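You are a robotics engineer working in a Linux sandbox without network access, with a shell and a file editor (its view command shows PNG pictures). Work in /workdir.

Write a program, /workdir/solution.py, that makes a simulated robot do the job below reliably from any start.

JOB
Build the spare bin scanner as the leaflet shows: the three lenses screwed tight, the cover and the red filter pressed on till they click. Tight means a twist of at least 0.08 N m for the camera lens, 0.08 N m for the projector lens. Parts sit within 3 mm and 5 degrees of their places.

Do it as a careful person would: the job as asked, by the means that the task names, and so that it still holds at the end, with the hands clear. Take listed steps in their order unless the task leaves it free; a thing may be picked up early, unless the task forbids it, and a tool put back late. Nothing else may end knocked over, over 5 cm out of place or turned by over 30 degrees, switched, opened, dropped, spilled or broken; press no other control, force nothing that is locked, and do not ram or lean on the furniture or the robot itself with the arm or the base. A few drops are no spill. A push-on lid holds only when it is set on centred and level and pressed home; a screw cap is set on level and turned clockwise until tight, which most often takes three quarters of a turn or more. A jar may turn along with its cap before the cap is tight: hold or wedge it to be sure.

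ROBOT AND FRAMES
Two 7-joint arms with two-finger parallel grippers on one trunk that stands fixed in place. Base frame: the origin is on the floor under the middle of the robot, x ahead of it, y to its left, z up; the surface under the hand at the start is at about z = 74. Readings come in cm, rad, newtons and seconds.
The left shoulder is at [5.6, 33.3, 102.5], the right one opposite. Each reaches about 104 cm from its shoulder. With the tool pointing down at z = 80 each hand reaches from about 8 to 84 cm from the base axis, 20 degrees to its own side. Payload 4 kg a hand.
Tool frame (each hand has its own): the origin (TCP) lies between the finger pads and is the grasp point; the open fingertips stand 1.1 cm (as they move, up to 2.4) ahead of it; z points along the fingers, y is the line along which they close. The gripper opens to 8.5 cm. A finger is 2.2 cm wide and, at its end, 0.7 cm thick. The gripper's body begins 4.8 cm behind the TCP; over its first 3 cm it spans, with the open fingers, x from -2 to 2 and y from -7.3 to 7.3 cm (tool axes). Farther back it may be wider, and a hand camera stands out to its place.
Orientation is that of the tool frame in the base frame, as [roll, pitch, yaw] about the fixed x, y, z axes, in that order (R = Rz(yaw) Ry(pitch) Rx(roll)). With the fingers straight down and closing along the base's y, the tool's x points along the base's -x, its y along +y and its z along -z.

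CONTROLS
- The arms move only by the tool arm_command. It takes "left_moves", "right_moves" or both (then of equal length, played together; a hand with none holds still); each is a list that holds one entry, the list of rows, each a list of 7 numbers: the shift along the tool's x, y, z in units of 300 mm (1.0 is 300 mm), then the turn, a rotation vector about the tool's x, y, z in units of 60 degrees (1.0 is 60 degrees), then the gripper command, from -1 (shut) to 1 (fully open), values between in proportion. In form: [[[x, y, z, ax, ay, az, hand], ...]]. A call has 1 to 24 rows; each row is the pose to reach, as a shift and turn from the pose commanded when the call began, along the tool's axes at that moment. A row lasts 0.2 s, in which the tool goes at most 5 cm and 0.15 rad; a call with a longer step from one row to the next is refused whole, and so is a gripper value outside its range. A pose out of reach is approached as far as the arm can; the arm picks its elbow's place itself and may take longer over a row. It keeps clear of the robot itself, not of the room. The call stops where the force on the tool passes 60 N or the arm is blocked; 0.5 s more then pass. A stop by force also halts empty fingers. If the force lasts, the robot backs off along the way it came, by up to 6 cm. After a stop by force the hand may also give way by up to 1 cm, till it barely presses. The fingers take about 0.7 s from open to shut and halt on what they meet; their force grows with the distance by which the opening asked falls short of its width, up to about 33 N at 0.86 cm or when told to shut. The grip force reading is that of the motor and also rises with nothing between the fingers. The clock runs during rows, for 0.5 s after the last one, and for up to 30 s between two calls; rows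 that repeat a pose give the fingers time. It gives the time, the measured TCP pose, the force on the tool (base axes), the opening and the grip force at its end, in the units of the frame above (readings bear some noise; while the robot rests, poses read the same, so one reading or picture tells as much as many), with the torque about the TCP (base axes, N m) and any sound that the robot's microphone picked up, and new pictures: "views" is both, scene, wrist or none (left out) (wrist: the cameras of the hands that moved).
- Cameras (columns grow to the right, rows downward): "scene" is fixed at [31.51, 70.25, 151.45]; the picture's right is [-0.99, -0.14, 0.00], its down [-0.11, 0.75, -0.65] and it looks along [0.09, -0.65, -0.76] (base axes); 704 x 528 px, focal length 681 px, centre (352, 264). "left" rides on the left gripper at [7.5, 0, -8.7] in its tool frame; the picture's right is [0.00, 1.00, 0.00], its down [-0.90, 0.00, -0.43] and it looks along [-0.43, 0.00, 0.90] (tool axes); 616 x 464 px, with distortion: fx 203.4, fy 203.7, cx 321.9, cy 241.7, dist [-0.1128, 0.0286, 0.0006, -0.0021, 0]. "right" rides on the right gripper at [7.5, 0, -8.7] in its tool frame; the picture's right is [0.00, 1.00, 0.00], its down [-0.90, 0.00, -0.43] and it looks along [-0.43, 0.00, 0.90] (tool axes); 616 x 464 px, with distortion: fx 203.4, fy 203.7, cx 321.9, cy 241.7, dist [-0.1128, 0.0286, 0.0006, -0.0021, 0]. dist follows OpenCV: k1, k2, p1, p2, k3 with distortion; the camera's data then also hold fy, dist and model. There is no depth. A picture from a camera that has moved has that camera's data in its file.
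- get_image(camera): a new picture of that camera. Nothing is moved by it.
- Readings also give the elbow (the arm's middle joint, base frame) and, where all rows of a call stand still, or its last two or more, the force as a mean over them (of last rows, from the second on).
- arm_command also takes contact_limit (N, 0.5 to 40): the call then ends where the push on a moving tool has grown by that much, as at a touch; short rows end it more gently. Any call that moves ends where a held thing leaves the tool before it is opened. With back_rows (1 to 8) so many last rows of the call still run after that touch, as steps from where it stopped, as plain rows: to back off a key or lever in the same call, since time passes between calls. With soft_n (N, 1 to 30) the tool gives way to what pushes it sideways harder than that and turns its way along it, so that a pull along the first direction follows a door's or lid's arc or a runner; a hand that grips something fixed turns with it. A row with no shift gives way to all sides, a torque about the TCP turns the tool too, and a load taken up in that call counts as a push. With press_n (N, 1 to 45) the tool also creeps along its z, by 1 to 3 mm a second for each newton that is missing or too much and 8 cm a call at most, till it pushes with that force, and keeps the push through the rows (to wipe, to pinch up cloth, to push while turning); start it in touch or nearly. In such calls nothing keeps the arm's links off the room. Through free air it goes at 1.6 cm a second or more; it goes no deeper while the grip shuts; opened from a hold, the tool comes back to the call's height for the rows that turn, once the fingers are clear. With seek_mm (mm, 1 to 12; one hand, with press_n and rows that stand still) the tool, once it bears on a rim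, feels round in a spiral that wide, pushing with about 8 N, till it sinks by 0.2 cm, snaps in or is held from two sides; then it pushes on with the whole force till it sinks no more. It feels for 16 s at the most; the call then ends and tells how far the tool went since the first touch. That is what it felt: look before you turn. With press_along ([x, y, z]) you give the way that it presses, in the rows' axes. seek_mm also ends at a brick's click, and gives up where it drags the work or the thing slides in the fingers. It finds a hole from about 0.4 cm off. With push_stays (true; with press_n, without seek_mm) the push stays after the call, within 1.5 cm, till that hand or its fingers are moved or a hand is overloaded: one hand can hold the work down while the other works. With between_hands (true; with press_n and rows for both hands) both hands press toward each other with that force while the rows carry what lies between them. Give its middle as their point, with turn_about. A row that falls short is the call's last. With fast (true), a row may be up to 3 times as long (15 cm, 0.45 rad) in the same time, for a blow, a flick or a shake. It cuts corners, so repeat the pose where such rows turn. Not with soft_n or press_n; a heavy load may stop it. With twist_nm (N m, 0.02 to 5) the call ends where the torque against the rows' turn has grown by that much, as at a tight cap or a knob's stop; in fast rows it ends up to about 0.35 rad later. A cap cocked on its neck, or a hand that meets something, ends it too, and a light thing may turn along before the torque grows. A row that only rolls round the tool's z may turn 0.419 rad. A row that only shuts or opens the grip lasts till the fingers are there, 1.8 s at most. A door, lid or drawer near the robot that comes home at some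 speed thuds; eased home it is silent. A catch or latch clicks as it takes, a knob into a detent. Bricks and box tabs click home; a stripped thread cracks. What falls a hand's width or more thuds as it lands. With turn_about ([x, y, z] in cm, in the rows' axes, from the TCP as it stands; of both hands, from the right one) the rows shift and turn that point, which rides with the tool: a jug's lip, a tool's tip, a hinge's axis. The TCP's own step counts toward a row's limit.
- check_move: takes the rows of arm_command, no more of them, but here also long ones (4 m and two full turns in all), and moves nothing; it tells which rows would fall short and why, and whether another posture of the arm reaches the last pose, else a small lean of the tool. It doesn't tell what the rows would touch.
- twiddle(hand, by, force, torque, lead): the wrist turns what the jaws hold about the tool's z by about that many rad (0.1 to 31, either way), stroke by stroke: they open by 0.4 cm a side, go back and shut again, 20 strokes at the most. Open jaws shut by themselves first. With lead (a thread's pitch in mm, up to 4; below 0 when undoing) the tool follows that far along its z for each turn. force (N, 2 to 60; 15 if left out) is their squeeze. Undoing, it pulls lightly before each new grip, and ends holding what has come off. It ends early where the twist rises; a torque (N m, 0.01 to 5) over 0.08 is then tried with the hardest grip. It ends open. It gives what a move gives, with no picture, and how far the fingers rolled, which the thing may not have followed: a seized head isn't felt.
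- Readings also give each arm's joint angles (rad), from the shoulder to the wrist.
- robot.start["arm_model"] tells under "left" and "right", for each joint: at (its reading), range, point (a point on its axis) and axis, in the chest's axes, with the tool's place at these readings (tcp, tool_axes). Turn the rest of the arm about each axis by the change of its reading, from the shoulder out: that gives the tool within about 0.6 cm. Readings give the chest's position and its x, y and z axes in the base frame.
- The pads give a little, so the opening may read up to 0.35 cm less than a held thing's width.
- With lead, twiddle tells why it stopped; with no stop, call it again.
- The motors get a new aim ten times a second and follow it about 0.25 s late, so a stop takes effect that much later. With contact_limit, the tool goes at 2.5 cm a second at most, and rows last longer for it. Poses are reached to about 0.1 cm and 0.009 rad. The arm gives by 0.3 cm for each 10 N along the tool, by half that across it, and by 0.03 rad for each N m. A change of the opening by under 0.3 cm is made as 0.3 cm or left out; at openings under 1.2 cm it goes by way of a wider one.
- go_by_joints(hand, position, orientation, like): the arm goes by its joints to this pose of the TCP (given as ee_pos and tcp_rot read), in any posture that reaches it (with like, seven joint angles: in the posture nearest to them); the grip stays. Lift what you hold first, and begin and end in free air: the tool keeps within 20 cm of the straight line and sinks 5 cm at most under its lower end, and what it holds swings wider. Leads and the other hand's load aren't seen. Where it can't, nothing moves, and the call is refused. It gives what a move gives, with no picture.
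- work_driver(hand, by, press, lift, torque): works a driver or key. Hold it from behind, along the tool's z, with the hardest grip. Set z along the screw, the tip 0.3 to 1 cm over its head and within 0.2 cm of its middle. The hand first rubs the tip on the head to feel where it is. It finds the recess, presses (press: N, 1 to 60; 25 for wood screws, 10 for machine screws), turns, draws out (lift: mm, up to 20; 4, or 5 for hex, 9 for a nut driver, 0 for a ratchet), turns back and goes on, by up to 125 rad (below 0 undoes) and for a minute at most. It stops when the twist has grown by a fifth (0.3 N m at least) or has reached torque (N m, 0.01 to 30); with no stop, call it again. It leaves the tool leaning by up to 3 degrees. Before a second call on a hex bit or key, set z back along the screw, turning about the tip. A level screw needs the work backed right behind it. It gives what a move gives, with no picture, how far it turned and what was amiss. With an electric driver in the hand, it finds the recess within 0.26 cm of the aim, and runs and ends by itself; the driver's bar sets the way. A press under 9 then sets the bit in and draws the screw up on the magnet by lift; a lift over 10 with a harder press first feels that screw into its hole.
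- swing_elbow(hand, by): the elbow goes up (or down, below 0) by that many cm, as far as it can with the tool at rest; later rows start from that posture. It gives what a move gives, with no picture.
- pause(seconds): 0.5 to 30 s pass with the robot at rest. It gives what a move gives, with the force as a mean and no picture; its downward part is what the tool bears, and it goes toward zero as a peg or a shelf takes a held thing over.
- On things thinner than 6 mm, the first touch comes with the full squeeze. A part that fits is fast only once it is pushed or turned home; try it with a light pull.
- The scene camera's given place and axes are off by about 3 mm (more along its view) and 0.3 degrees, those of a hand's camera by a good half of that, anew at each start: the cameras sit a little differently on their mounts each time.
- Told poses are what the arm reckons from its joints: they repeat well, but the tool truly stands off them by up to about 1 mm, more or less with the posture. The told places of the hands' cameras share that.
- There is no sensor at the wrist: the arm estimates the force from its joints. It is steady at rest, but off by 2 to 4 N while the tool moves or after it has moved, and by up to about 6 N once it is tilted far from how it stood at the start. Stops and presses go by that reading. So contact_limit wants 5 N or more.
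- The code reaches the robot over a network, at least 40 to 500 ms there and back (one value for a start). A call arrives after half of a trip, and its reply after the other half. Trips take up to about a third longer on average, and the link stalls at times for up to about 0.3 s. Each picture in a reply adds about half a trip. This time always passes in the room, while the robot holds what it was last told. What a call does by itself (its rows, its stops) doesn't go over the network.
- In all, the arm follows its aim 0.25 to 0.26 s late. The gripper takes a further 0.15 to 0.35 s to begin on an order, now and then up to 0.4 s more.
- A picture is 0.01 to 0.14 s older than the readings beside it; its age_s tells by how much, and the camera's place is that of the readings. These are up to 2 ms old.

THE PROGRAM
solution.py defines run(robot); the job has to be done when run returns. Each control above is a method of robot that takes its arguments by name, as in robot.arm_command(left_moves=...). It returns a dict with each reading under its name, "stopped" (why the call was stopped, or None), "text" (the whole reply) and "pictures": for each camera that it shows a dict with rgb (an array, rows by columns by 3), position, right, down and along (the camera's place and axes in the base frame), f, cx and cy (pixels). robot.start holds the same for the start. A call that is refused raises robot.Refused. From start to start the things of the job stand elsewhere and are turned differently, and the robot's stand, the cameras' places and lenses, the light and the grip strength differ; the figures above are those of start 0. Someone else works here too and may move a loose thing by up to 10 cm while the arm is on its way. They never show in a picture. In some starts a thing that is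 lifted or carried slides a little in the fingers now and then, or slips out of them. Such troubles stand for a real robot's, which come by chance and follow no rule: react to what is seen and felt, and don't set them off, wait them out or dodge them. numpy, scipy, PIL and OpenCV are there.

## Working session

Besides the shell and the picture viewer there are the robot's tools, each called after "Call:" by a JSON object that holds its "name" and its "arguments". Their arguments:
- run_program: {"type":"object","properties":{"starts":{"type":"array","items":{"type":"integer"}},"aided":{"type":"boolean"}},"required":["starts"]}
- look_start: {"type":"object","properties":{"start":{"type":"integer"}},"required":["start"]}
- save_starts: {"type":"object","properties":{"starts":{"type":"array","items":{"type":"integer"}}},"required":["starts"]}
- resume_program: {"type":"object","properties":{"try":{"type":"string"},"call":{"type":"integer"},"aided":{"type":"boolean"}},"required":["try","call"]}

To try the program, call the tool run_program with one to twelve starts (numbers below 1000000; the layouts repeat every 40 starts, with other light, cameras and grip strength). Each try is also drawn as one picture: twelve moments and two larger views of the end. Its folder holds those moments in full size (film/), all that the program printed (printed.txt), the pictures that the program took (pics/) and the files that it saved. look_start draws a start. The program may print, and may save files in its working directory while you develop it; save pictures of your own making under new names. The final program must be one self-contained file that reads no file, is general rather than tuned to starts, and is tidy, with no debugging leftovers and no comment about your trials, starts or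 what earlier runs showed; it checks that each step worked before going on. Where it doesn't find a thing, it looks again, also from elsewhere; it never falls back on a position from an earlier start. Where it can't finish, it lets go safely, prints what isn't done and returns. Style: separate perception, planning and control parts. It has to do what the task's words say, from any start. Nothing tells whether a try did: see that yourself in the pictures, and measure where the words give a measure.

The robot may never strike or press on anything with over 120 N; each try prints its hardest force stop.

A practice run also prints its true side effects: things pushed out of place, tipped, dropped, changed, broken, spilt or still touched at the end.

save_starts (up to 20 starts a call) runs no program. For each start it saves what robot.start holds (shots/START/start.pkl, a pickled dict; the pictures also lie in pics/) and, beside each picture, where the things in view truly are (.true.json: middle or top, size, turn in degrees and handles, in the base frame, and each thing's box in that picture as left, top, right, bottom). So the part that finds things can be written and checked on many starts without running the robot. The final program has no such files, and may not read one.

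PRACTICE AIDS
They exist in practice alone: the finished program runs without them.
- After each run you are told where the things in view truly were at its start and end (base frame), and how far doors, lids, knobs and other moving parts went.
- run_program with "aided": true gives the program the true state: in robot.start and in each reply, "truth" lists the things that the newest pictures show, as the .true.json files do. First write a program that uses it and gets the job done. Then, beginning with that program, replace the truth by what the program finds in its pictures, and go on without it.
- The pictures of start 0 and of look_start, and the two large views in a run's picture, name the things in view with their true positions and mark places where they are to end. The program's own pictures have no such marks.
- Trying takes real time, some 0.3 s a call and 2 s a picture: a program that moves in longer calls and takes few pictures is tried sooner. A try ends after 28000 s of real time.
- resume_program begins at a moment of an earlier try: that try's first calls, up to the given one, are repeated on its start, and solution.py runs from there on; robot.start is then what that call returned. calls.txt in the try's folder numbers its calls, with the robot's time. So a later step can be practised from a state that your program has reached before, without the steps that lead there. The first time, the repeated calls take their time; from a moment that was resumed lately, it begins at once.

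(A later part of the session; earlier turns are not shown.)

View /workdir/tmp/a.png

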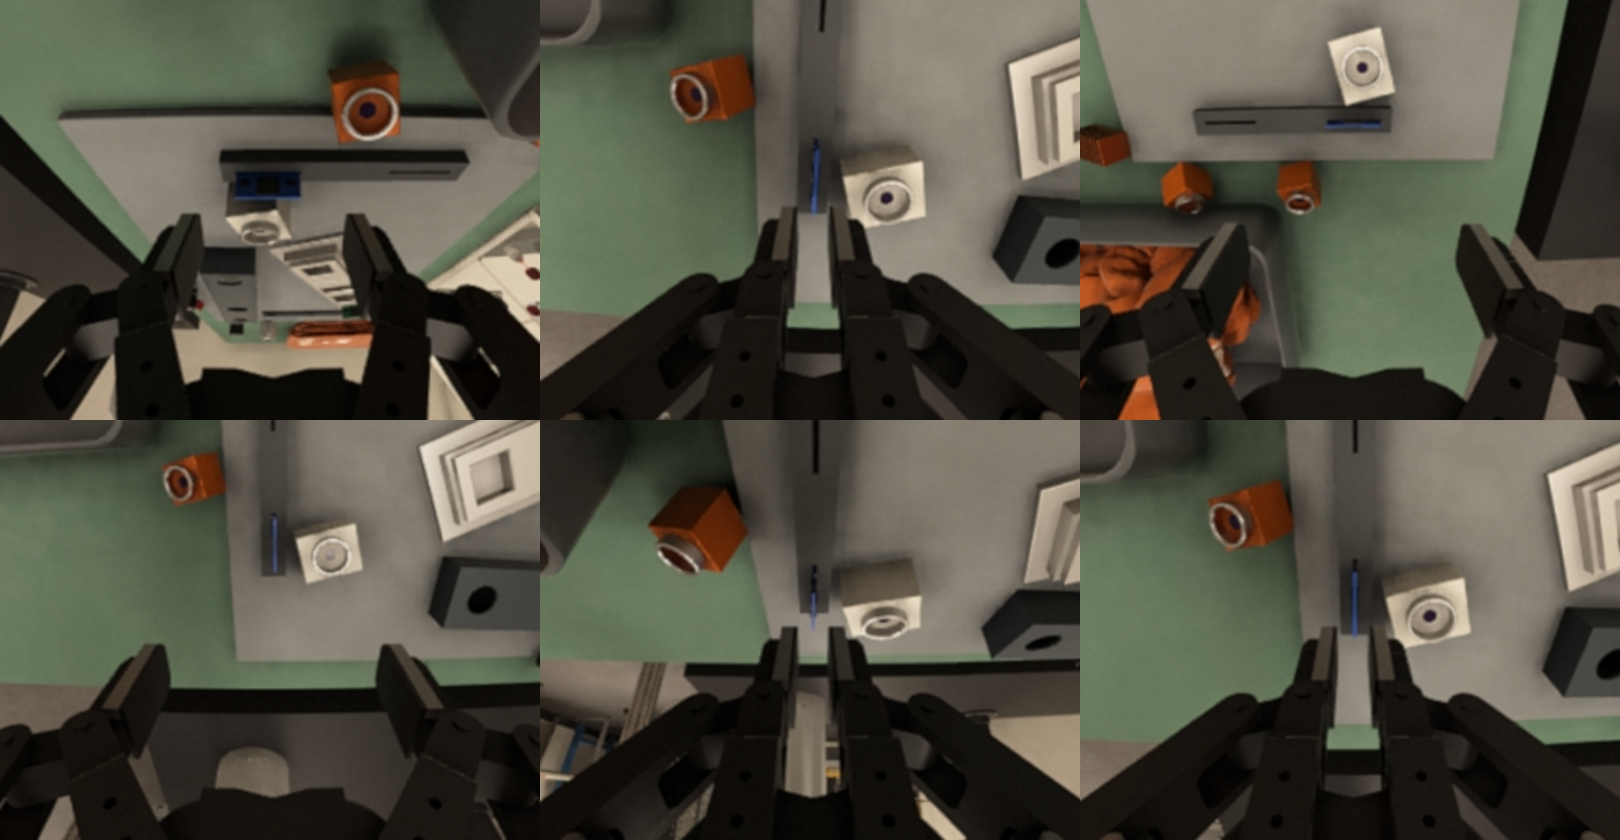

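```bash
cd /workdir && wc -l src/*.py && cat src/70_job.py
```

```text
   118 src/10_geometry.py
   291 src/20_shapes.py
   275 src/30_views.py
   132 src/40_search.py
   207 src/45_parts.py
   147 src/48_world.py
   170 src/50_reach.py
   277 src/55_grasps.py
   170 src/60_control.py
   388 src/70_job.py
  2175 total
# ======================================================================
# The job
# ======================================================================

@dataclass(frozen=True)
class Step:
    """A part, and the place of its foot in the chassis."""
    shape: Shape
    along: float
    height: float
    rim: float                                  # the foot meets the rim of its seat this far above that place
    entered: float                              # and has found its way in when it is less than this far above it


STEPS = (                                       # in the leaflet's order; the marks tell the cards' slots
    Step(GREEN_CARD, None, 1.0, 1.2, 0.6),
    Step(BLUE_CARD, None, 1.0, 1.2, 0.6),
    Step(CAMERA_MODULE, -11.0, 1.0, 1.2, 0.6),
    Step(CAMERA_MODULE, 11.0, 1.0, 1.2, 0.6),
    Step(PROJECTOR_MODULE, -2.5, 1.0, 1.2, 0.6),
    Step(HEAT_SINK, 2.93, 1.0, 1.2, 0.6),
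    Step(COVER, 0.0, 1.6, 0.6, 0.42),
    Step(CAMERA_LENS, -11.0, 4.25, 0.45, 0.36),
    Step(CAMERA_LENS, 11.0, 4.25, 0.45, 0.36),
    Step(PROJECTOR_LENS, -2.5, 4.25, 0.45, 0.36),
    Step(FILTER, -2.5, 7.55, 0.6, 0.42),
)
FASTENED = (COVER, FILTER) + LENSES
TIGHT = 0.16                                    # N m: twice what is asked
THREAD = 19.0                                   # a lens turns about this far till it is tight
CLEAR = 80.5                                    # a held part is above all loose things at this height
NUDGE = 0.16                                    # a part that misses its seat is tried this far to each side
ATTEMPTS = 14                                   # moves and setbacks allowed for one step


class Job:
    def __init__(self, robot):
        readings = dict(robot.start)
        self.hands = {side: Hand(robot, side, readings) for side in ('left', 'right')}
        self.planner = Planner({side: hand.arm for side, hand in self.hands.items()})
        self.world = World([step.shape for step in STEPS], [Thing(SHOULDER, pose(hand.arm.shoulder)) for hand in self.hands.values()])
        self.first_views = [hand.view(robot.start) for hand in self.hands.values()]
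        self.surveys = 0

    # ---- the hands take turns

    def use(self, side):
        """The hand on this side, once the other one is out of the way."""
        if self.planner.busy not in (None, side):
            self.park(self.hands[self.planner.busy])
        self.planner.busy = side
        return self.hands[side]

    def park(self, hand):
        sign = hand.arm.sign
        hand.travel(tool_down((36, 48 * sign, 98), sign * np.pi / 2), self.world.things())

    def look_from(self, hand, tools):
        views = []
        for tool in tools:
            try:
                views.append(hand.travel(tool, self.world.things(), look=True))
            except Setback as setback:
                if isinstance(setback, Lost):
                    raise
                print(f'One view is left out: {setback}.')
        return views

    def look_round(self, point, count=3, height=12.0):
        """Views of a point from several sides, by the hand that is at work if it can get there."""
        busy = self.hands[self.planner.busy]
        near = point[1] * busy.arm.sign > -12 or busy.load
        hand = busy if near else self.use('left' if point[1] > 0 else 'right')
        if not hand.load:
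            hand.opening = FULL_OPENING
        tools = viewpoints(hand.arm, point, hand.width if hand.load else FULL_OPENING, self.world.things(), hand.load, height)
        return self.look_from(hand, spread_out(hand.arm, hand.aim, tools, count))

    # ---- finding things

    def get_ready(self):
        """Brings both arms to an easy posture, finds the kit board and learns about the cameras."""
        for hand in sorted(self.hands.values(), key=lambda hand: -hand.tool[1, 3] * hand.arm.sign):
            hand.unwind(tool_down((42, 32 * hand.arm.sign, 100), hand.arm.sign * np.pi / 2))
        views = self.first_views
        for x, y, z in ((42, 30, 100), (34, 26, 106), (50, 24, 108)):
            for hand in self.hands.values():
                views += self.look_from(hand, [tool_down((x, y * hand.arm.sign, z), hand.arm.sign * np.pi / 2)])
            if self.world.find_board(views):
                break
        else:
            raise Setback('the kit board was not found')
        self.park(self.hands['right'])
        views = {side: self.overview(self.use(side)) for side in self.hands}
        wide = views['left'] + views['right']
        for side, hand in self.hands.items():
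            hand.camera.grey = board_grey(views[side])
        self.world.find_board(wide)
        self.world.find_surroundings(wide)
        if not self.world.find_scanner(wide):
            self.survey()
        for side in ('right', 'left'):
            self.calibrate(self.use(side), views[side])
        self.world.find_board(wide)
        self.world.search(wide, self.world.board.middle, (25, 42))

    def overview(self, hand):
        """Views of the hand's half of the table, each time from other places."""
        sign, (x, y, _) = hand.arm.sign, self.world.board.middle
        dx, dy, dz = ((0, 0, 0), (3, 6, -2), (-3, -4, -3))[self.surveys % 3]
        places = np.array([(x + i + dx, y + (j + dy) * sign, 95 + dz) for i, j in ((-9, 34), (10, 34), (10, 12), (-9, 12))])
        hand.opening = FULL_OPENING
        return self.look_from(hand, within_reach(hand.arm, tool_down(places, sign * np.pi / 2)))

    def calibrate(self, hand, wide):
        for _ in range(2):
            scanner = self.world.scanner
            tools = viewpoints(hand.arm, scanner.middle + (0, 4 * hand.arm.sign, 0), FULL_OPENING, self.world.things(), height=11)
            close = self.look_from(hand, spread_out(hand.arm, hand.aim, tools, 3))
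            if close and (self.world.check_scanner(close[-1]) or self.world.find_scanner(close[-2:])):
                scanner = self.world.scanner
                showing = [view for view in wide + close if judge(CHASSIS, scanner.pose[None], [view])[1][0] > 0.3]
                if sum(view in showing for view in close) > 1:
                    scanner.pose = calibrate(CHASSIS, scanner.pose, showing)
                    self.world.read_marks(close)
                    return
            self.survey()
        raise Setback('the chassis was not seen well enough')

    def survey(self):
        """Looks over the whole table again."""
        self.surveys += 1
        sides = sorted(self.hands, key=lambda side: side != self.planner.busy)
        views = [view for side in sides for view in self.overview(self.use(side))]
        self.world.find_board(views)
        if not self.world.find_scanner(views) and self.world.scanner is None:
            raise Setback('the chassis was not found')
        self.world.search(views, self.world.board.middle, (28, 50))

    def search_near(self, place, step=None):
        """Looks for the missing parts round a place; that of a step may have fallen into its seat."""
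        views = self.look_round(np.r_[place[:2], BOARD_TOP + 1], height=15)
        if step and step.shape in self.world.missing():
            seat = self.seats(step)[0]
            if length((seat[:3, 3] - place)[:2]) < 5 and self.world.shows_seated(step.shape, inverse(self.world.scanner.pose) @ seat, views):
                self.world.loose.append(Thing(step.shape, seat))
        if views:
            self.world.search(views, place, (15, 15))

    def choose_part(self, shape, seat):
        """A loose part of this shape whose pose is well known; an upright one if there is a choice."""
        for _ in range(4):
            parts = [part for part in self.world.loose if part.shape is shape]
            if not parts:
                self.survey()
                continue
            part = min(parts, key=lambda part: length(part.middle - seat[:3, 3]) + 50 * tilt_of(part.pose))
            if part.views and not any(length(view.eye - part.middle) < 24.5 and view.tool[2, 3] < 92 for view in part.views):
                place, part = part.middle, self.world.study(part, self.look_round(part.middle, 2, height=10))
                if part is None:
                    self.search_near(place)
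                    continue
            return part
        raise Setback(f'no {shape.name} was found')

    # ---- moving parts

    def take(self, move):
        """Picks a part up; false if a close look showed that the grasp needs to be planned anew."""
        hand, part, grasp = self.use(move.grasp.side), move.part, move.grasp
        things, planned = self.world.things(but=part), grasp.tool(part.pose)
        self.planner.failed.append((hand.side, planned))
        hand.opening = grasp.opening
        view = hand.travel(backed(planned, HOVER), self.world.things(), look=True)
        if not self.world.check_part(part, [view]):
            self.planner.failed.pop()
            self.world.loose.remove(part)
            raise Lost(f'the {part.shape.name} is no longer where it was', part.middle)
        tool = grasp.tool(part.pose)
        if room(tool[None], grasp.opening, things)[0] < -0.1 or length(turn_between(tool, planned)) > 0.2:
            self.planner.failed.pop()
            return False
        if hand.creep(shifted(tool, -grasp.sink * UP), backed(tool, HOVER - 1.5)) > 0.45 + grasp.sink:
            raise Lost(f'the fingers met something on their way to the {part.shape.name}', part.middle)
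        hand.grip(part.shape, shifted(grasp.hold, (inverse(hand.tool) @ tool)[:3, 3] * (1, 0, 1)), grasp.width)
        self.planner.failed.pop()
        self.world.loose.remove(part)
        hand.lift(3.0)
        return True

    def set_down(self, hand, target):
        """Leaves the held part resting on a free spot."""
        shape = hand.load.shape
        view = hand.travel(shifted(target, 4.5 * UP) @ inverse(hand.load.pose), self.world.things(), look=True)
        hand.load = in_hand(hand.load, view)
        hand.creep(shifted(target, -0.1 * UP) @ inverse(hand.load.pose), shifted(target, 3 * UP) @ inverse(hand.load.pose), 6.0)
        self.world.loose.append(Thing(shape, shifted(target, (hand.held - target)[:3, 3] * (1, 1, 0))))
        hand.let_go()
        hand.back_off(HOVER)

    def line_up(self, hand, step, seat):
        """Holds the part over its seat (scanner frame) and looks at both; false if it has slid too far to be fitted."""
        for _ in range(4):
            over = self.world.scanner.pose @ seat
            over = shifted(over, UP * 5.0 + 7 * over[:3, 1]) if step.shape is COVER else shifted(over, UP * (step.rim + 1.8))
            view = self.approach(hand, over, look=True)
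            before, hand.load = hand.load.pose, in_hand(hand.load, view)
            grasp = Grasp(hand.load.pose, hand.width, True, side=hand.side)
            if not self.world.check_scanner(view, hand.load):
                self.world.find_scanner(self.look_round(self.world.scanner.middle, height=17))
            elif distance(before, hand.load.pose) < 0.3 and length(turn_between(before, hand.load.pose)) < 4 * DEG:
                return True
            elif not np.isfinite(self.planner.drops(grasp, (self.world.scanner.pose @ seat)[None], self.world.things())[0]):
                break
        return False

    def approach(self, hand, target, look=False):
        """Brings the held part to a pose near its seat."""
        tool = target @ inverse(hand.load.pose)
        if hand.is_at(tool, 2.5, 0.4) or length((tool - hand.aim)[:2, 3]) < 0.5 and hand.is_at(tool, 9, 0.1):
            return hand.move(tool, look, pace=1.5)
        return hand.travel(tool, self.world.things(), look)

    def insert(self, hand, step, seat):
        """Lowers the held part into its seat, at need a little to each side; false if it does not go in."""
        corners = step.shape.corners[step.shape.corners[:, 2] < 0.01]
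        for aside in ((0, 0), (0, 0), (1, 0), (-1, 0), (0, 1), (0, -1)):
            if aside == (0, 0) and not self.line_up(hand, step, seat):
                return False
            target = shifted(self.world.scanner.pose @ seat, NUDGE * unit(hand.aim[:3, :2] @ aside * (1, 1, 0)))
            tool = target @ inverse(hand.load.pose)
            if step.shape is COVER and aside == (0, 0):
                hand.move(shifted(tool, 5.0 * UP))
            hand.settle(shifted(tool, UP * (step.rim + 0.3)), apply(hand.load.pose, corners), 0.05)
            hand.creep(shifted(tool, -0.1 * UP), limit=6.0, pace=0.15)
            if hand.held[2, 3] - target[2, 3] < step.entered:
                return True
            print(f'The {step.shape.name} did not find its seat.')
            hand.lift(0.6)
        return False

    def press_home(self, hand, step, target):
        """Presses the held part on till it clicks: by the grip, or else with the fingertips on its top."""
        clicked = hand.press(24) or hand.press(29)
        hand.let_go()
        top = target[2, 3] + step.shape.size[2]
        for force in () if clicked else (30, 42):
            hand.lift(3.0)
            hand.set_fingers(2.7 if step.shape is FILTER else 0.0)
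            place = apply(target, (0, 0, 0) if step.shape is FILTER else (0.8, 0, 0))
            hand.move(tool_down((*place[:2], top + fingertip(hand.opening) + 0.7), yaw_of(hand.aim @ DOWN)))
            clicked = hand.press(force)
            if clicked:
                break
        return bool(clicked)

    def screw_tight(self, hand, step, target):
        """Turns the lens that stands in its socket till it is tight."""
        width = hand.width
        centred = tool_down(target[:3, 3] + UP * (1.55 + fingertip(width)), yaw_of(hand.aim @ DOWN))
        if length((hand.tool - centred)[:2, 3]) > 0.1 or lean_of(hand.tool) > 1.5 * DEG:
            hand.let_go()
            hand.lift(1.0)
            hand.settle(centred, [(0, 0, 2)], 0.06)
        turned_by, tight = hand.turn_screw(THREAD + 5, TIGHT)
        if not tight:
            more, tight = hand.turn_screw(THREAD, TIGHT)
            turned_by += more
        return tight and turned_by > THREAD - 5

    def fit(self, hand, step, target):
        """Fits the held part; false if it had to be put down again."""
        seat = inverse(self.world.scanner.pose) @ target
        if not self.insert(hand, step, seat):
            self.put_away(hand)
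            return False
        target, fast = self.world.scanner.pose @ seat, True
        if step.shape in LENSES:
            fast = self.screw_tight(hand, step, target)
        elif step.shape in (COVER, FILTER):
            fast = self.press_home(hand, step, target)
        else:
            hand.let_go()
        view = hand.back_off(6.5, look=True)
        there = step.shape not in CARDS and self.world.shows_seated(step.shape, seat, [view])
        if not (there or self.world.shows_seated(step.shape, seat, self.look_round(target[:3, 3], 2, height=10))):
            raise Lost(f'the {step.shape.name} is not in its seat', target[:3, 3])
        if not fast:
            self.world.loose.append(Thing(step.shape, self.world.scanner.pose @ seat))
            raise Setback(f'the {step.shape.name} is not fast')
        self.world.note_fitted(step.shape, seat)
        return True

    def put_away(self, hand):
        """Sets the held part down on a free spot."""
        hand.lift_clear(CLEAR)
        grasp = Grasp(hand.load.pose, hand.width, False, side=hand.side)
        move = self.planner.set_aside(Thing(hand.load.shape, hand.held), [grasp], self.world.things())
        if move is None:
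            raise Setback(f'there is no place to put the {hand.load.shape.name} down')
        self.set_down(hand, move.target)

    def seats(self, step):
        along = self.world.slots[step.shape] if step.along is None else step.along
        count = step.shape.symmetry or 12
        return self.world.scanner.pose @ pose((along, 0, step.height), np.outer(np.arange(count) * 2 * np.pi / count, UP))

    def advance(self, step):
        """Makes one move toward a step's end; true once the step is done."""
        busy = self.hands[self.planner.busy]
        if busy.load:
            move = self.planner.to_seat(Thing(busy.load.shape, busy.held), [Grasp(busy.load.pose, busy.width, True, side=busy.side)],
                                        self.seats(step), self.world.things()) if busy.load.shape is step.shape else None
            return self.fit(busy, step, move.target) if move else self.put_away(busy)
        part = self.choose_part(step.shape, self.seats(step)[0])
        things, seats = self.world.things(but=part), self.seats(step)
        if step.shape not in FASTENED and distance(part.pose, seats[0]) < 0.3 and tilt_of(part.pose) < 4 * DEG:
            self.world.loose.remove(part)
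            self.world.note_fitted(step.shape, inverse(self.world.scanner.pose) @ seats[0])
            return True
        movable = [other for other in self.world.loose if other is not part and other.shape not in CARDS]
        move = self.planner.plan(part, seats, things) or self.planner.clear_way(part, seats, things, movable)
        if move is None:
            self.world.loose.remove(part)
            raise Lost(f'no way was found to take the {step.shape.name}', part.middle)
        if not self.take(move):
            return False
        hand = self.hands[move.grasp.side]
        return self.fit(hand, step, move.target) if move.final else self.set_down(hand, move.target)

    def recover(self, step, setback):
        """Gets the hand clear after a setback, and looks for what was lost."""
        hand = self.hands[self.planner.busy]
        if not hand.load and hand.opening == 0:
            hand.let_go()
        if hand.load:
            hand.lift_clear(CLEAR)
        elif hand.tool[2, 3] < 86:
            hand.back_off()
        if isinstance(setback, Lost):
            self.search_near(setback.place, step)

    def do(self, step):
        setback = None
        for _ in range(ATTEMPTS):
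            try:
                if setback:
                    self.recover(step, setback)
                setback = None
                if self.advance(step):
                    return
            except Setback as trouble:
                print(f'Setback: {trouble}.')
                setback = trouble
        raise Setback(f'the {step.shape.name} could not be fitted')

    def finish(self):
        """Puts down what is still held and takes the hands clear."""
        for hand in self.hands.values():
            for action in (self.put_away, self.lower_and_let_go) if hand.load else ():
                with contextlib.suppress(Setback):
                    if hand.load:
                        action(hand)
            with contextlib.suppress(Setback):
                if hand.side == self.planner.busy:
                    hand.back_off()
                    self.park(hand)

    def lower_and_let_go(self, hand):
        spots = free_spots(self.world.things(), hand.held[:3, 3], CAMERA_MODULE)
        if len(spots):
            hand.travel(shifted(hand.aim, spots[0, :3] + 6 * UP - hand.held[:3, 3]), self.world.things())
        hand.press(6)
        hand.let_go()


def run(robot):
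    job, left = Job(robot), list(STEPS)
    try:
        job.get_ready()
        while left:
            job.do(left[0])
            print(f'Fitted: {left.pop(0).shape.name}.')
    except Setback as setback:
        print(f'Stopped: {setback}.')
    finally:
        job.finish()
        print('Not done: ' + ', '.join(step.shape.name for step in left) + '.' if left else 'The scanner is built.')
```

```bash
cd /workdir && cat src/60_control.py && cat src/48_world.py
```

```text
# ======================================================================
# Control: one hand
# ======================================================================

class Setback(Exception):
    """Something did not go as planned."""


class Lost(Setback):
    """A part is not where it should be; it was last known at this place."""

    def __init__(self, why, place):
        super().__init__(why)
        self.place = place


class Hand:
    def __init__(self, robot, side, readings):
        self.robot, self.side, self.readings = robot, side, readings
        chest = pose(readings['chest position'])
        chest[:3, :3] = np.transpose(readings['chest axes'])
        self.arm, self.camera = Kinematics(readings['arm_model'][side], chest), Camera()
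        self.aim, self.opening = self.tool, FULL_OPENING        # as last commanded
        self.load, self.width = None, 0.0                       # the held part, in the tool frame

    @property
    def tool(self):
        turn = Rotation.from_euler('xyz', self.readings[f'{self.side}_tcp_rot']).as_rotvec()
        return pose(self.readings[f'{self.side}_ee_pos'], turn)

    @property
    def gap(self):
        return self.readings[f'{self.side}_finger_gap']

    @property
    def held(self):
        """The pose of the held part."""
        return self.tool @ self.load.pose

    def view(self, reply):
        return View(reply['pictures'][self.side], self.tool, self.gap, self.camera)

    def call(self, control, **arguments):
        try:
            reply = getattr(self.robot, control)(**arguments)
        except self.robot.Refused as refusal:
            raise Setback(f'{control} was refused: {refusal}') from refusal
        self.readings.update(reply)
        return reply

    def command(self, poses, **options):
        """One call that takes the tool through these poses."""
        steps = inverse(self.aim) @ poses
        grip = np.full(len(poses), np.clip(2 * self.opening / FULL_OPENING - 1, -1, 1))
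        rows = np.c_[steps[:, :3, 3] / 30, rotation_vector(steps[:, :3, :3]) / (60 * DEG), grip]
        reply = self.call('arm_command', **{f'{self.side}_moves': [rows.tolist()]}, **options)
        self.aim = poses[-1] if not reply['stopped'] and self.is_at(poses[-1], 0.18, 0.016) else self.tool
        if self.load and self.gap < max(self.width - 1.2, 0.1):
            lost = Lost(f'the {self.load.shape.name} slipped out of the fingers', apply(self.held, self.load.shape.middle))
            self.load = None
            raise lost
        return reply

    def is_at(self, goal, within, angle):
        return distance(self.tool, goal) < within and length(turn_between(self.tool, goal)) < angle

    def still(self, rows, **options):
        return self.command(np.tile(self.aim, (rows, 1, 1)), **options)

    def follow(self, poses, look=False):
        """Moves through free air; with look, gives the view from the end."""
        poses = np.concatenate([poses, poses[-1:]]) if look else poses
        for chunk in np.array_split(poses, -(-len(poses) // 20)):
            last = look and len(poses) == len(chunk)
            poses = poses[len(chunk):]
            reply = self.command(chunk, **({'views': 'wrist'} if last else {}))
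            if reply['stopped']:
                raise Setback(reply['stopped'])
            if not self.is_at(chunk[-1], 3.0, 0.12):
                raise Setback(f'the {self.side} hand did not get where it was sent')
        return self.view(reply) if look else None

    def move(self, goal, look=False, pace=2.5):
        return self.follow(straight(self.aim, goal, pace), look)

    def travel(self, goal, things, look=False):
        opening = self.width if self.load else max(self.opening, self.gap)
        view = self.follow(route(self.arm, self.aim, goal, opening, things, self.load), look)
        if not self.is_at(goal, 0.6, 0.04):
            view = self.move(goal, look)
        if not self.is_at(goal, 0.6, 0.04):
            raise Setback(f'the {self.side} hand did not get where it was sent')
        return view

    def creep(self, goal, by_way_of=None, limit=8.0, pace=0.5):
        """Moves slowly toward a pose until something is felt; gives the way that is left."""
        poses = straight(self.aim, goal, pace)
        if by_way_of is not None:
            poses = np.concatenate([straight(self.aim, by_way_of, 0.8), straight(by_way_of, goal, pace)])
        for _ in range(3):                                      # the force reading is rough while the arm moves
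            before = self.tool
            self.command(poses[:24], contact_limit=limit)
            if distance(self.tool, goal) < 0.3 or distance(self.tool, before) < 0.25:
                break
            poses = straight(self.aim, goal, min(pace, 0.25))
        return distance(self.tool, goal)

    def settle(self, goal, points, within):
        """Brings the tool to a pose so exactly that these points (tool frame) are nearly where they belong."""
        aim = goal
        for _ in range(6):
            wiggle = aim @ pose((0, 0, -0.4), (0, 0, 0.03))     # the arm ignores very small steps
            self.command(np.concatenate([straight(self.aim, wiggle, 1.5), aim[None]]))
            if np.abs(apply(self.tool, points) - apply(goal, points))[:, :2].max() < within:
                break
            aim = shifted(turned(self.aim, 0.8 * turn_between(self.tool, goal)), 0.8 * (goal - self.tool)[:3, 3])
        if not self.is_at(goal, 0.4, 0.04):
            raise Setback(f'the {self.side} hand did not get where it was sent')

    def press(self, force, **options):
        """Presses straight down; gives what was heard."""
        along = -self.aim[2, :3]
        reply = self.still(7, press_n=force, press_along=along.tolist(), **options)
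        self.aim = shifted(self.tool, -0.05 * force * UP)       # the arm gave by so much
        return reply.get('heard')

    def set_fingers(self, opening):
        self.opening = opening
        aim = self.aim
        self.still(3)
        self.aim = aim

    def grip(self, shape, hold, width):
        """Shuts the fingers on a part of this width."""
        self.set_fingers(0.0)
        if not -0.45 < self.gap - width < 0.6 or self.gap < 0.1:
            raise Lost(f'the fingers did not close on the {shape.name}', apply(self.tool @ hold, shape.middle))
        self.load, self.width = Thing(shape, hold), self.gap

    def let_go(self):
        self.load = None
        self.set_fingers(min(max(self.gap + SLACK, 1.3), FULL_OPENING))

    def back_off(self, by=4.0, look=False):
        goal = backed(self.tool, by)
        return self.follow(straight(self.aim, goal, 2.0), look)

    def lift(self, by):
        self.follow(straight(self.aim, shifted(self.tool, by * UP), 1.5))

    def lift_clear(self, height):
        """Lifts the held part, unless its lowest point is already this high."""
        by = height - apply(self.held, self.load.shape.corners)[:, 2].min()
        if by > 0.3:
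            self.lift(by)

    def turn_screw(self, by, torque):
        """Turns what stands between the fingers; gives how far, and whether the twist was reached."""
        reply = self.call('twiddle', hand=self.side, by=by, torque=torque, lead=float(np.sign(by)), force=25)
        self.aim, self.opening, self.load = self.tool, self.gap, None
        return abs(reply.get('fingers rolled', 0.0)), 'torque asked' in (reply['stopped'] or '')

    def unwind(self, goal):
        """Goes by its joints to a pose in free air, with the elbow up."""
        like = self.arm.solve(goal[None])[0][0]
        self.call('go_by_joints', hand=self.side, position=goal[:3, 3].tolist(), like=like.tolist(),
                  orientation=Rotation.from_matrix(goal[:3, :3]).as_euler('xyz').tolist())
        self.aim = self.tool


# ======================================================================
# Perception: what is known of the table
# ======================================================================

def closer_fit(shape, T, views, leeway, scatter):
    """A known pose made exact by new views: the pose and its share."""
    starts = shifted(np.tile(T, (9, 1, 1)), scatter * lattice((-1, -1, 0), (1, 1, 0), 1))
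    poses = refine(shape, starts, views, (5, 4, 3, 2, 1.5), leeway)
    score, share, _ = judge(shape, poses, views)
    return poses[score.argmax()], share[score.argmax()]


def edge_on(load):
    """Whether a held part is a card that shows the hand's camera nothing but its edge."""
    return load.shape in CARDS and abs(load.pose[1, 0]) > 0.9


def as_gripped(load, view, standing):
    """A part's pose in the fingers, made exact by the view of it before it is lifted."""
    if edge_on(load):
        return load
    leeway = (0.1, 0.02, 0.005, 0.002, 0.002, 0.002) if standing else (0.1, 0.02, 0.05, 0.002, 0.02, 0.002)
    T = refine(load.shape, (view.tool @ load.pose)[None], [view], (3, 2, 1.5), leeway, view.tool[:3, :3])[0]
    return Thing(load.shape, inverse(view.tool) @ T)


def as_slid(gripped, pull, view):
    """A part's pose in the fingers now: its weight may have drawn it some way along this pull (tool axes)."""
    if edge_on(gripped):
        return gripped
    slides = np.arange(0, 1.3, 0.04)
    poses = shifted(np.tile(gripped.pose, (len(slides), 1, 1)), np.outer(slides, pull))
    share = judge(gripped.shape, view.tool @ poses, [view])[1]
    best = share.argmax() if share.max() > share[slides < 0.1].max() + 0.04 else 0
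    return Thing(gripped.shape, poses[best], share[best])


class World:
    """The things on the table, and the parts that are still to be fitted."""

    def __init__(self, needed, fixed):
        self.needed, self.fixed = list(needed), list(fixed)
        self.board = self.scanner = None
        self.slots = dict(zip(CARDS, SLOTS))
        self.loose, self.fitted = [], []        # the fitted parts' poses are in the scanner's frame

    def seated(self):
        return [Thing(part.shape, self.scanner.pose @ part.pose) for part in self.fitted]

    def things(self, but=None):
        known = [self.board, self.scanner] + self.fixed + self.seated() + self.loose
        return [thing for thing in known if thing is not None and thing is not but]

    def around(self, thing):
        return [other for other in self.things(thing) if other.clearance(thing.middle) < 8 + thing.shape.size.max() / 2]

    def missing(self):
        return list((Counter(self.needed) - Counter(part.shape for part in self.loose)).elements())

    def note_fitted(self, shape, seat):
        self.needed.remove(shape)
        if shape is COVER:
            self.scanner.shape, self.fitted = SCANNER, []
        else:
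            self.fitted.append(Thing(shape, seat))

    def find_board(self, views):
        T, share = find_board(views)
        if share > 0.3:
            self.board = Thing(BOARD, T, share)
        return share > 0.3

    def find_surroundings(self, views):
        basket, leaflet, shirt = (find(views, self.board.pose) for find in (find_basket, find_leaflet, find_cloth))
        found = [Thing(BASKET, basket), Thing(LEAFLET, leaflet), Thing(shirt, pose())]
        self.fixed += [thing for thing in found if thing.shape is not None and thing.pose is not None]

    def find_scanner(self, views):
        shape = self.scanner.shape if self.scanner else CHASSIS
        T, share = find_on_board(shape, views, self.board.pose)
        if share > LIKELY:
            self.scanner = Thing(shape, T, share)
        return share > LIKELY

    def read_marks(self, views):
        """Which slot has the green mark beside it, and which the blue."""
        marks = apply(self.scanner.pose, [(x, -3.4, 0.62) for x in SLOTS])
        votes = 0
        for view in views:
            colours = view.colours(view.project(marks))
            votes += (likeness(colours, 'green') - likeness(colours, 'blue')) * view.among([self.scanner]).sees(marks) @ (1, -1)
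        self.slots = dict(zip(CARDS, SLOTS if votes >= 0 else SLOTS[::-1]))

    def check_scanner(self, view, load=None):
        """Makes the scanner's pose exact for this hand; false if the view doesn't show it there."""
        screens = self.around(self.scanner) + ([Thing(load.shape, view.tool @ load.pose)] if load else [])
        T, share = closer_fit(self.scanner.shape, self.scanner.pose, [view.among(screens)], (1, 1, 0.1, 0.002, 0.002, 0.1), 0.2)
        if share > LIKELY:
            self.scanner.pose, self.scanner.share = flat_pose(T[0, 3], T[1, 3], BOARD_TOP, yaw_of(T)), share
        return share > LIKELY

    def check_part(self, part, views):
        """Makes a part's pose exact; false if the new views don't show it there."""
        views = [view.among(self.around(part)) for view in views]
        leeway = (0.5, 0.5, 0.3, 0.15, 0.15, 0.15) if part.views else (1, 1, 0.06, 1e-4, 1e-4, 0.5)
        T, _ = closer_fit(part.shape, part.pose, views + list(part.views[:3]), leeway, 0.15 if part.views else 0.35)
        share = judge(part.shape, T[None], views)[1][0]
        if share > LIKELY:
            part.pose, part.share = T if part.views else shifted(T, (part.pose - T)[2, 3] * UP), share
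        return share > LIKELY

    def shows_seated(self, shape, seat, views):
        """Whether the views show a part in this seat (scanner frame)."""
        if not views:
            return False
        part = Thing(shape, self.scanner.pose @ seat)
        views = [view.among(self.around(part)) for view in views]
        T, share = closer_fit(shape, part.pose, views, (0.3, 0.3, 0.3, 0.1, 0.1, 0.05), 0.08)
        return share > 0.3 and length(apply(T, shape.middle) - part.middle) < 0.6 and tilt_of(T) < 8 * DEG

    def search(self, views, middle, half):
        """Forgets the loose parts that these views show to be gone, and seeks the missing ones in a stretch of the table."""
        for part in list(self.loose):
            showing = best_views([view.among(self.around(part)) for view in views], part.middle, 3)
            if len(showing) > 1 and np.all(np.abs(part.middle[:2] - middle[:2]) < half) and not self.check_part(part, showing):
                self.loose.remove(part)
        if COVER in self.missing():
            T, share = find_on_board(COVER, [view.without([self.scanner]) for view in views], self.board.pose)
            self.loose += [Thing(COVER, T, share)] if share > 0.42 else []
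        for shape in set(CARDS) & set(self.missing()):
            card = card_in_rack(shape, views, self.board)
            self.loose += [card] if card and card.share > SURE else []
        wanted = [shape for shape in self.missing() if shape is not COVER]
        if wanted:
            things = self.things()
            self.loose += [come_to_rest(part, things) for part in find_parts(wanted, views, things, middle, half)]

    def study(self, part, views):
        """Fits a part anew from close views; false if they don't show it."""
        self.loose.remove(part)
        found = fit_part(part.shape, part.middle, views + list(part.views[:2]), self.things(), part.pose)
        if found and judge(found.shape, found.pose[None], [view.among(self.around(found)) for view in views])[1][0] > LIKELY:
            self.loose.append(come_to_rest(found, self.things()))
            return self.loose[-1]
        return None
```

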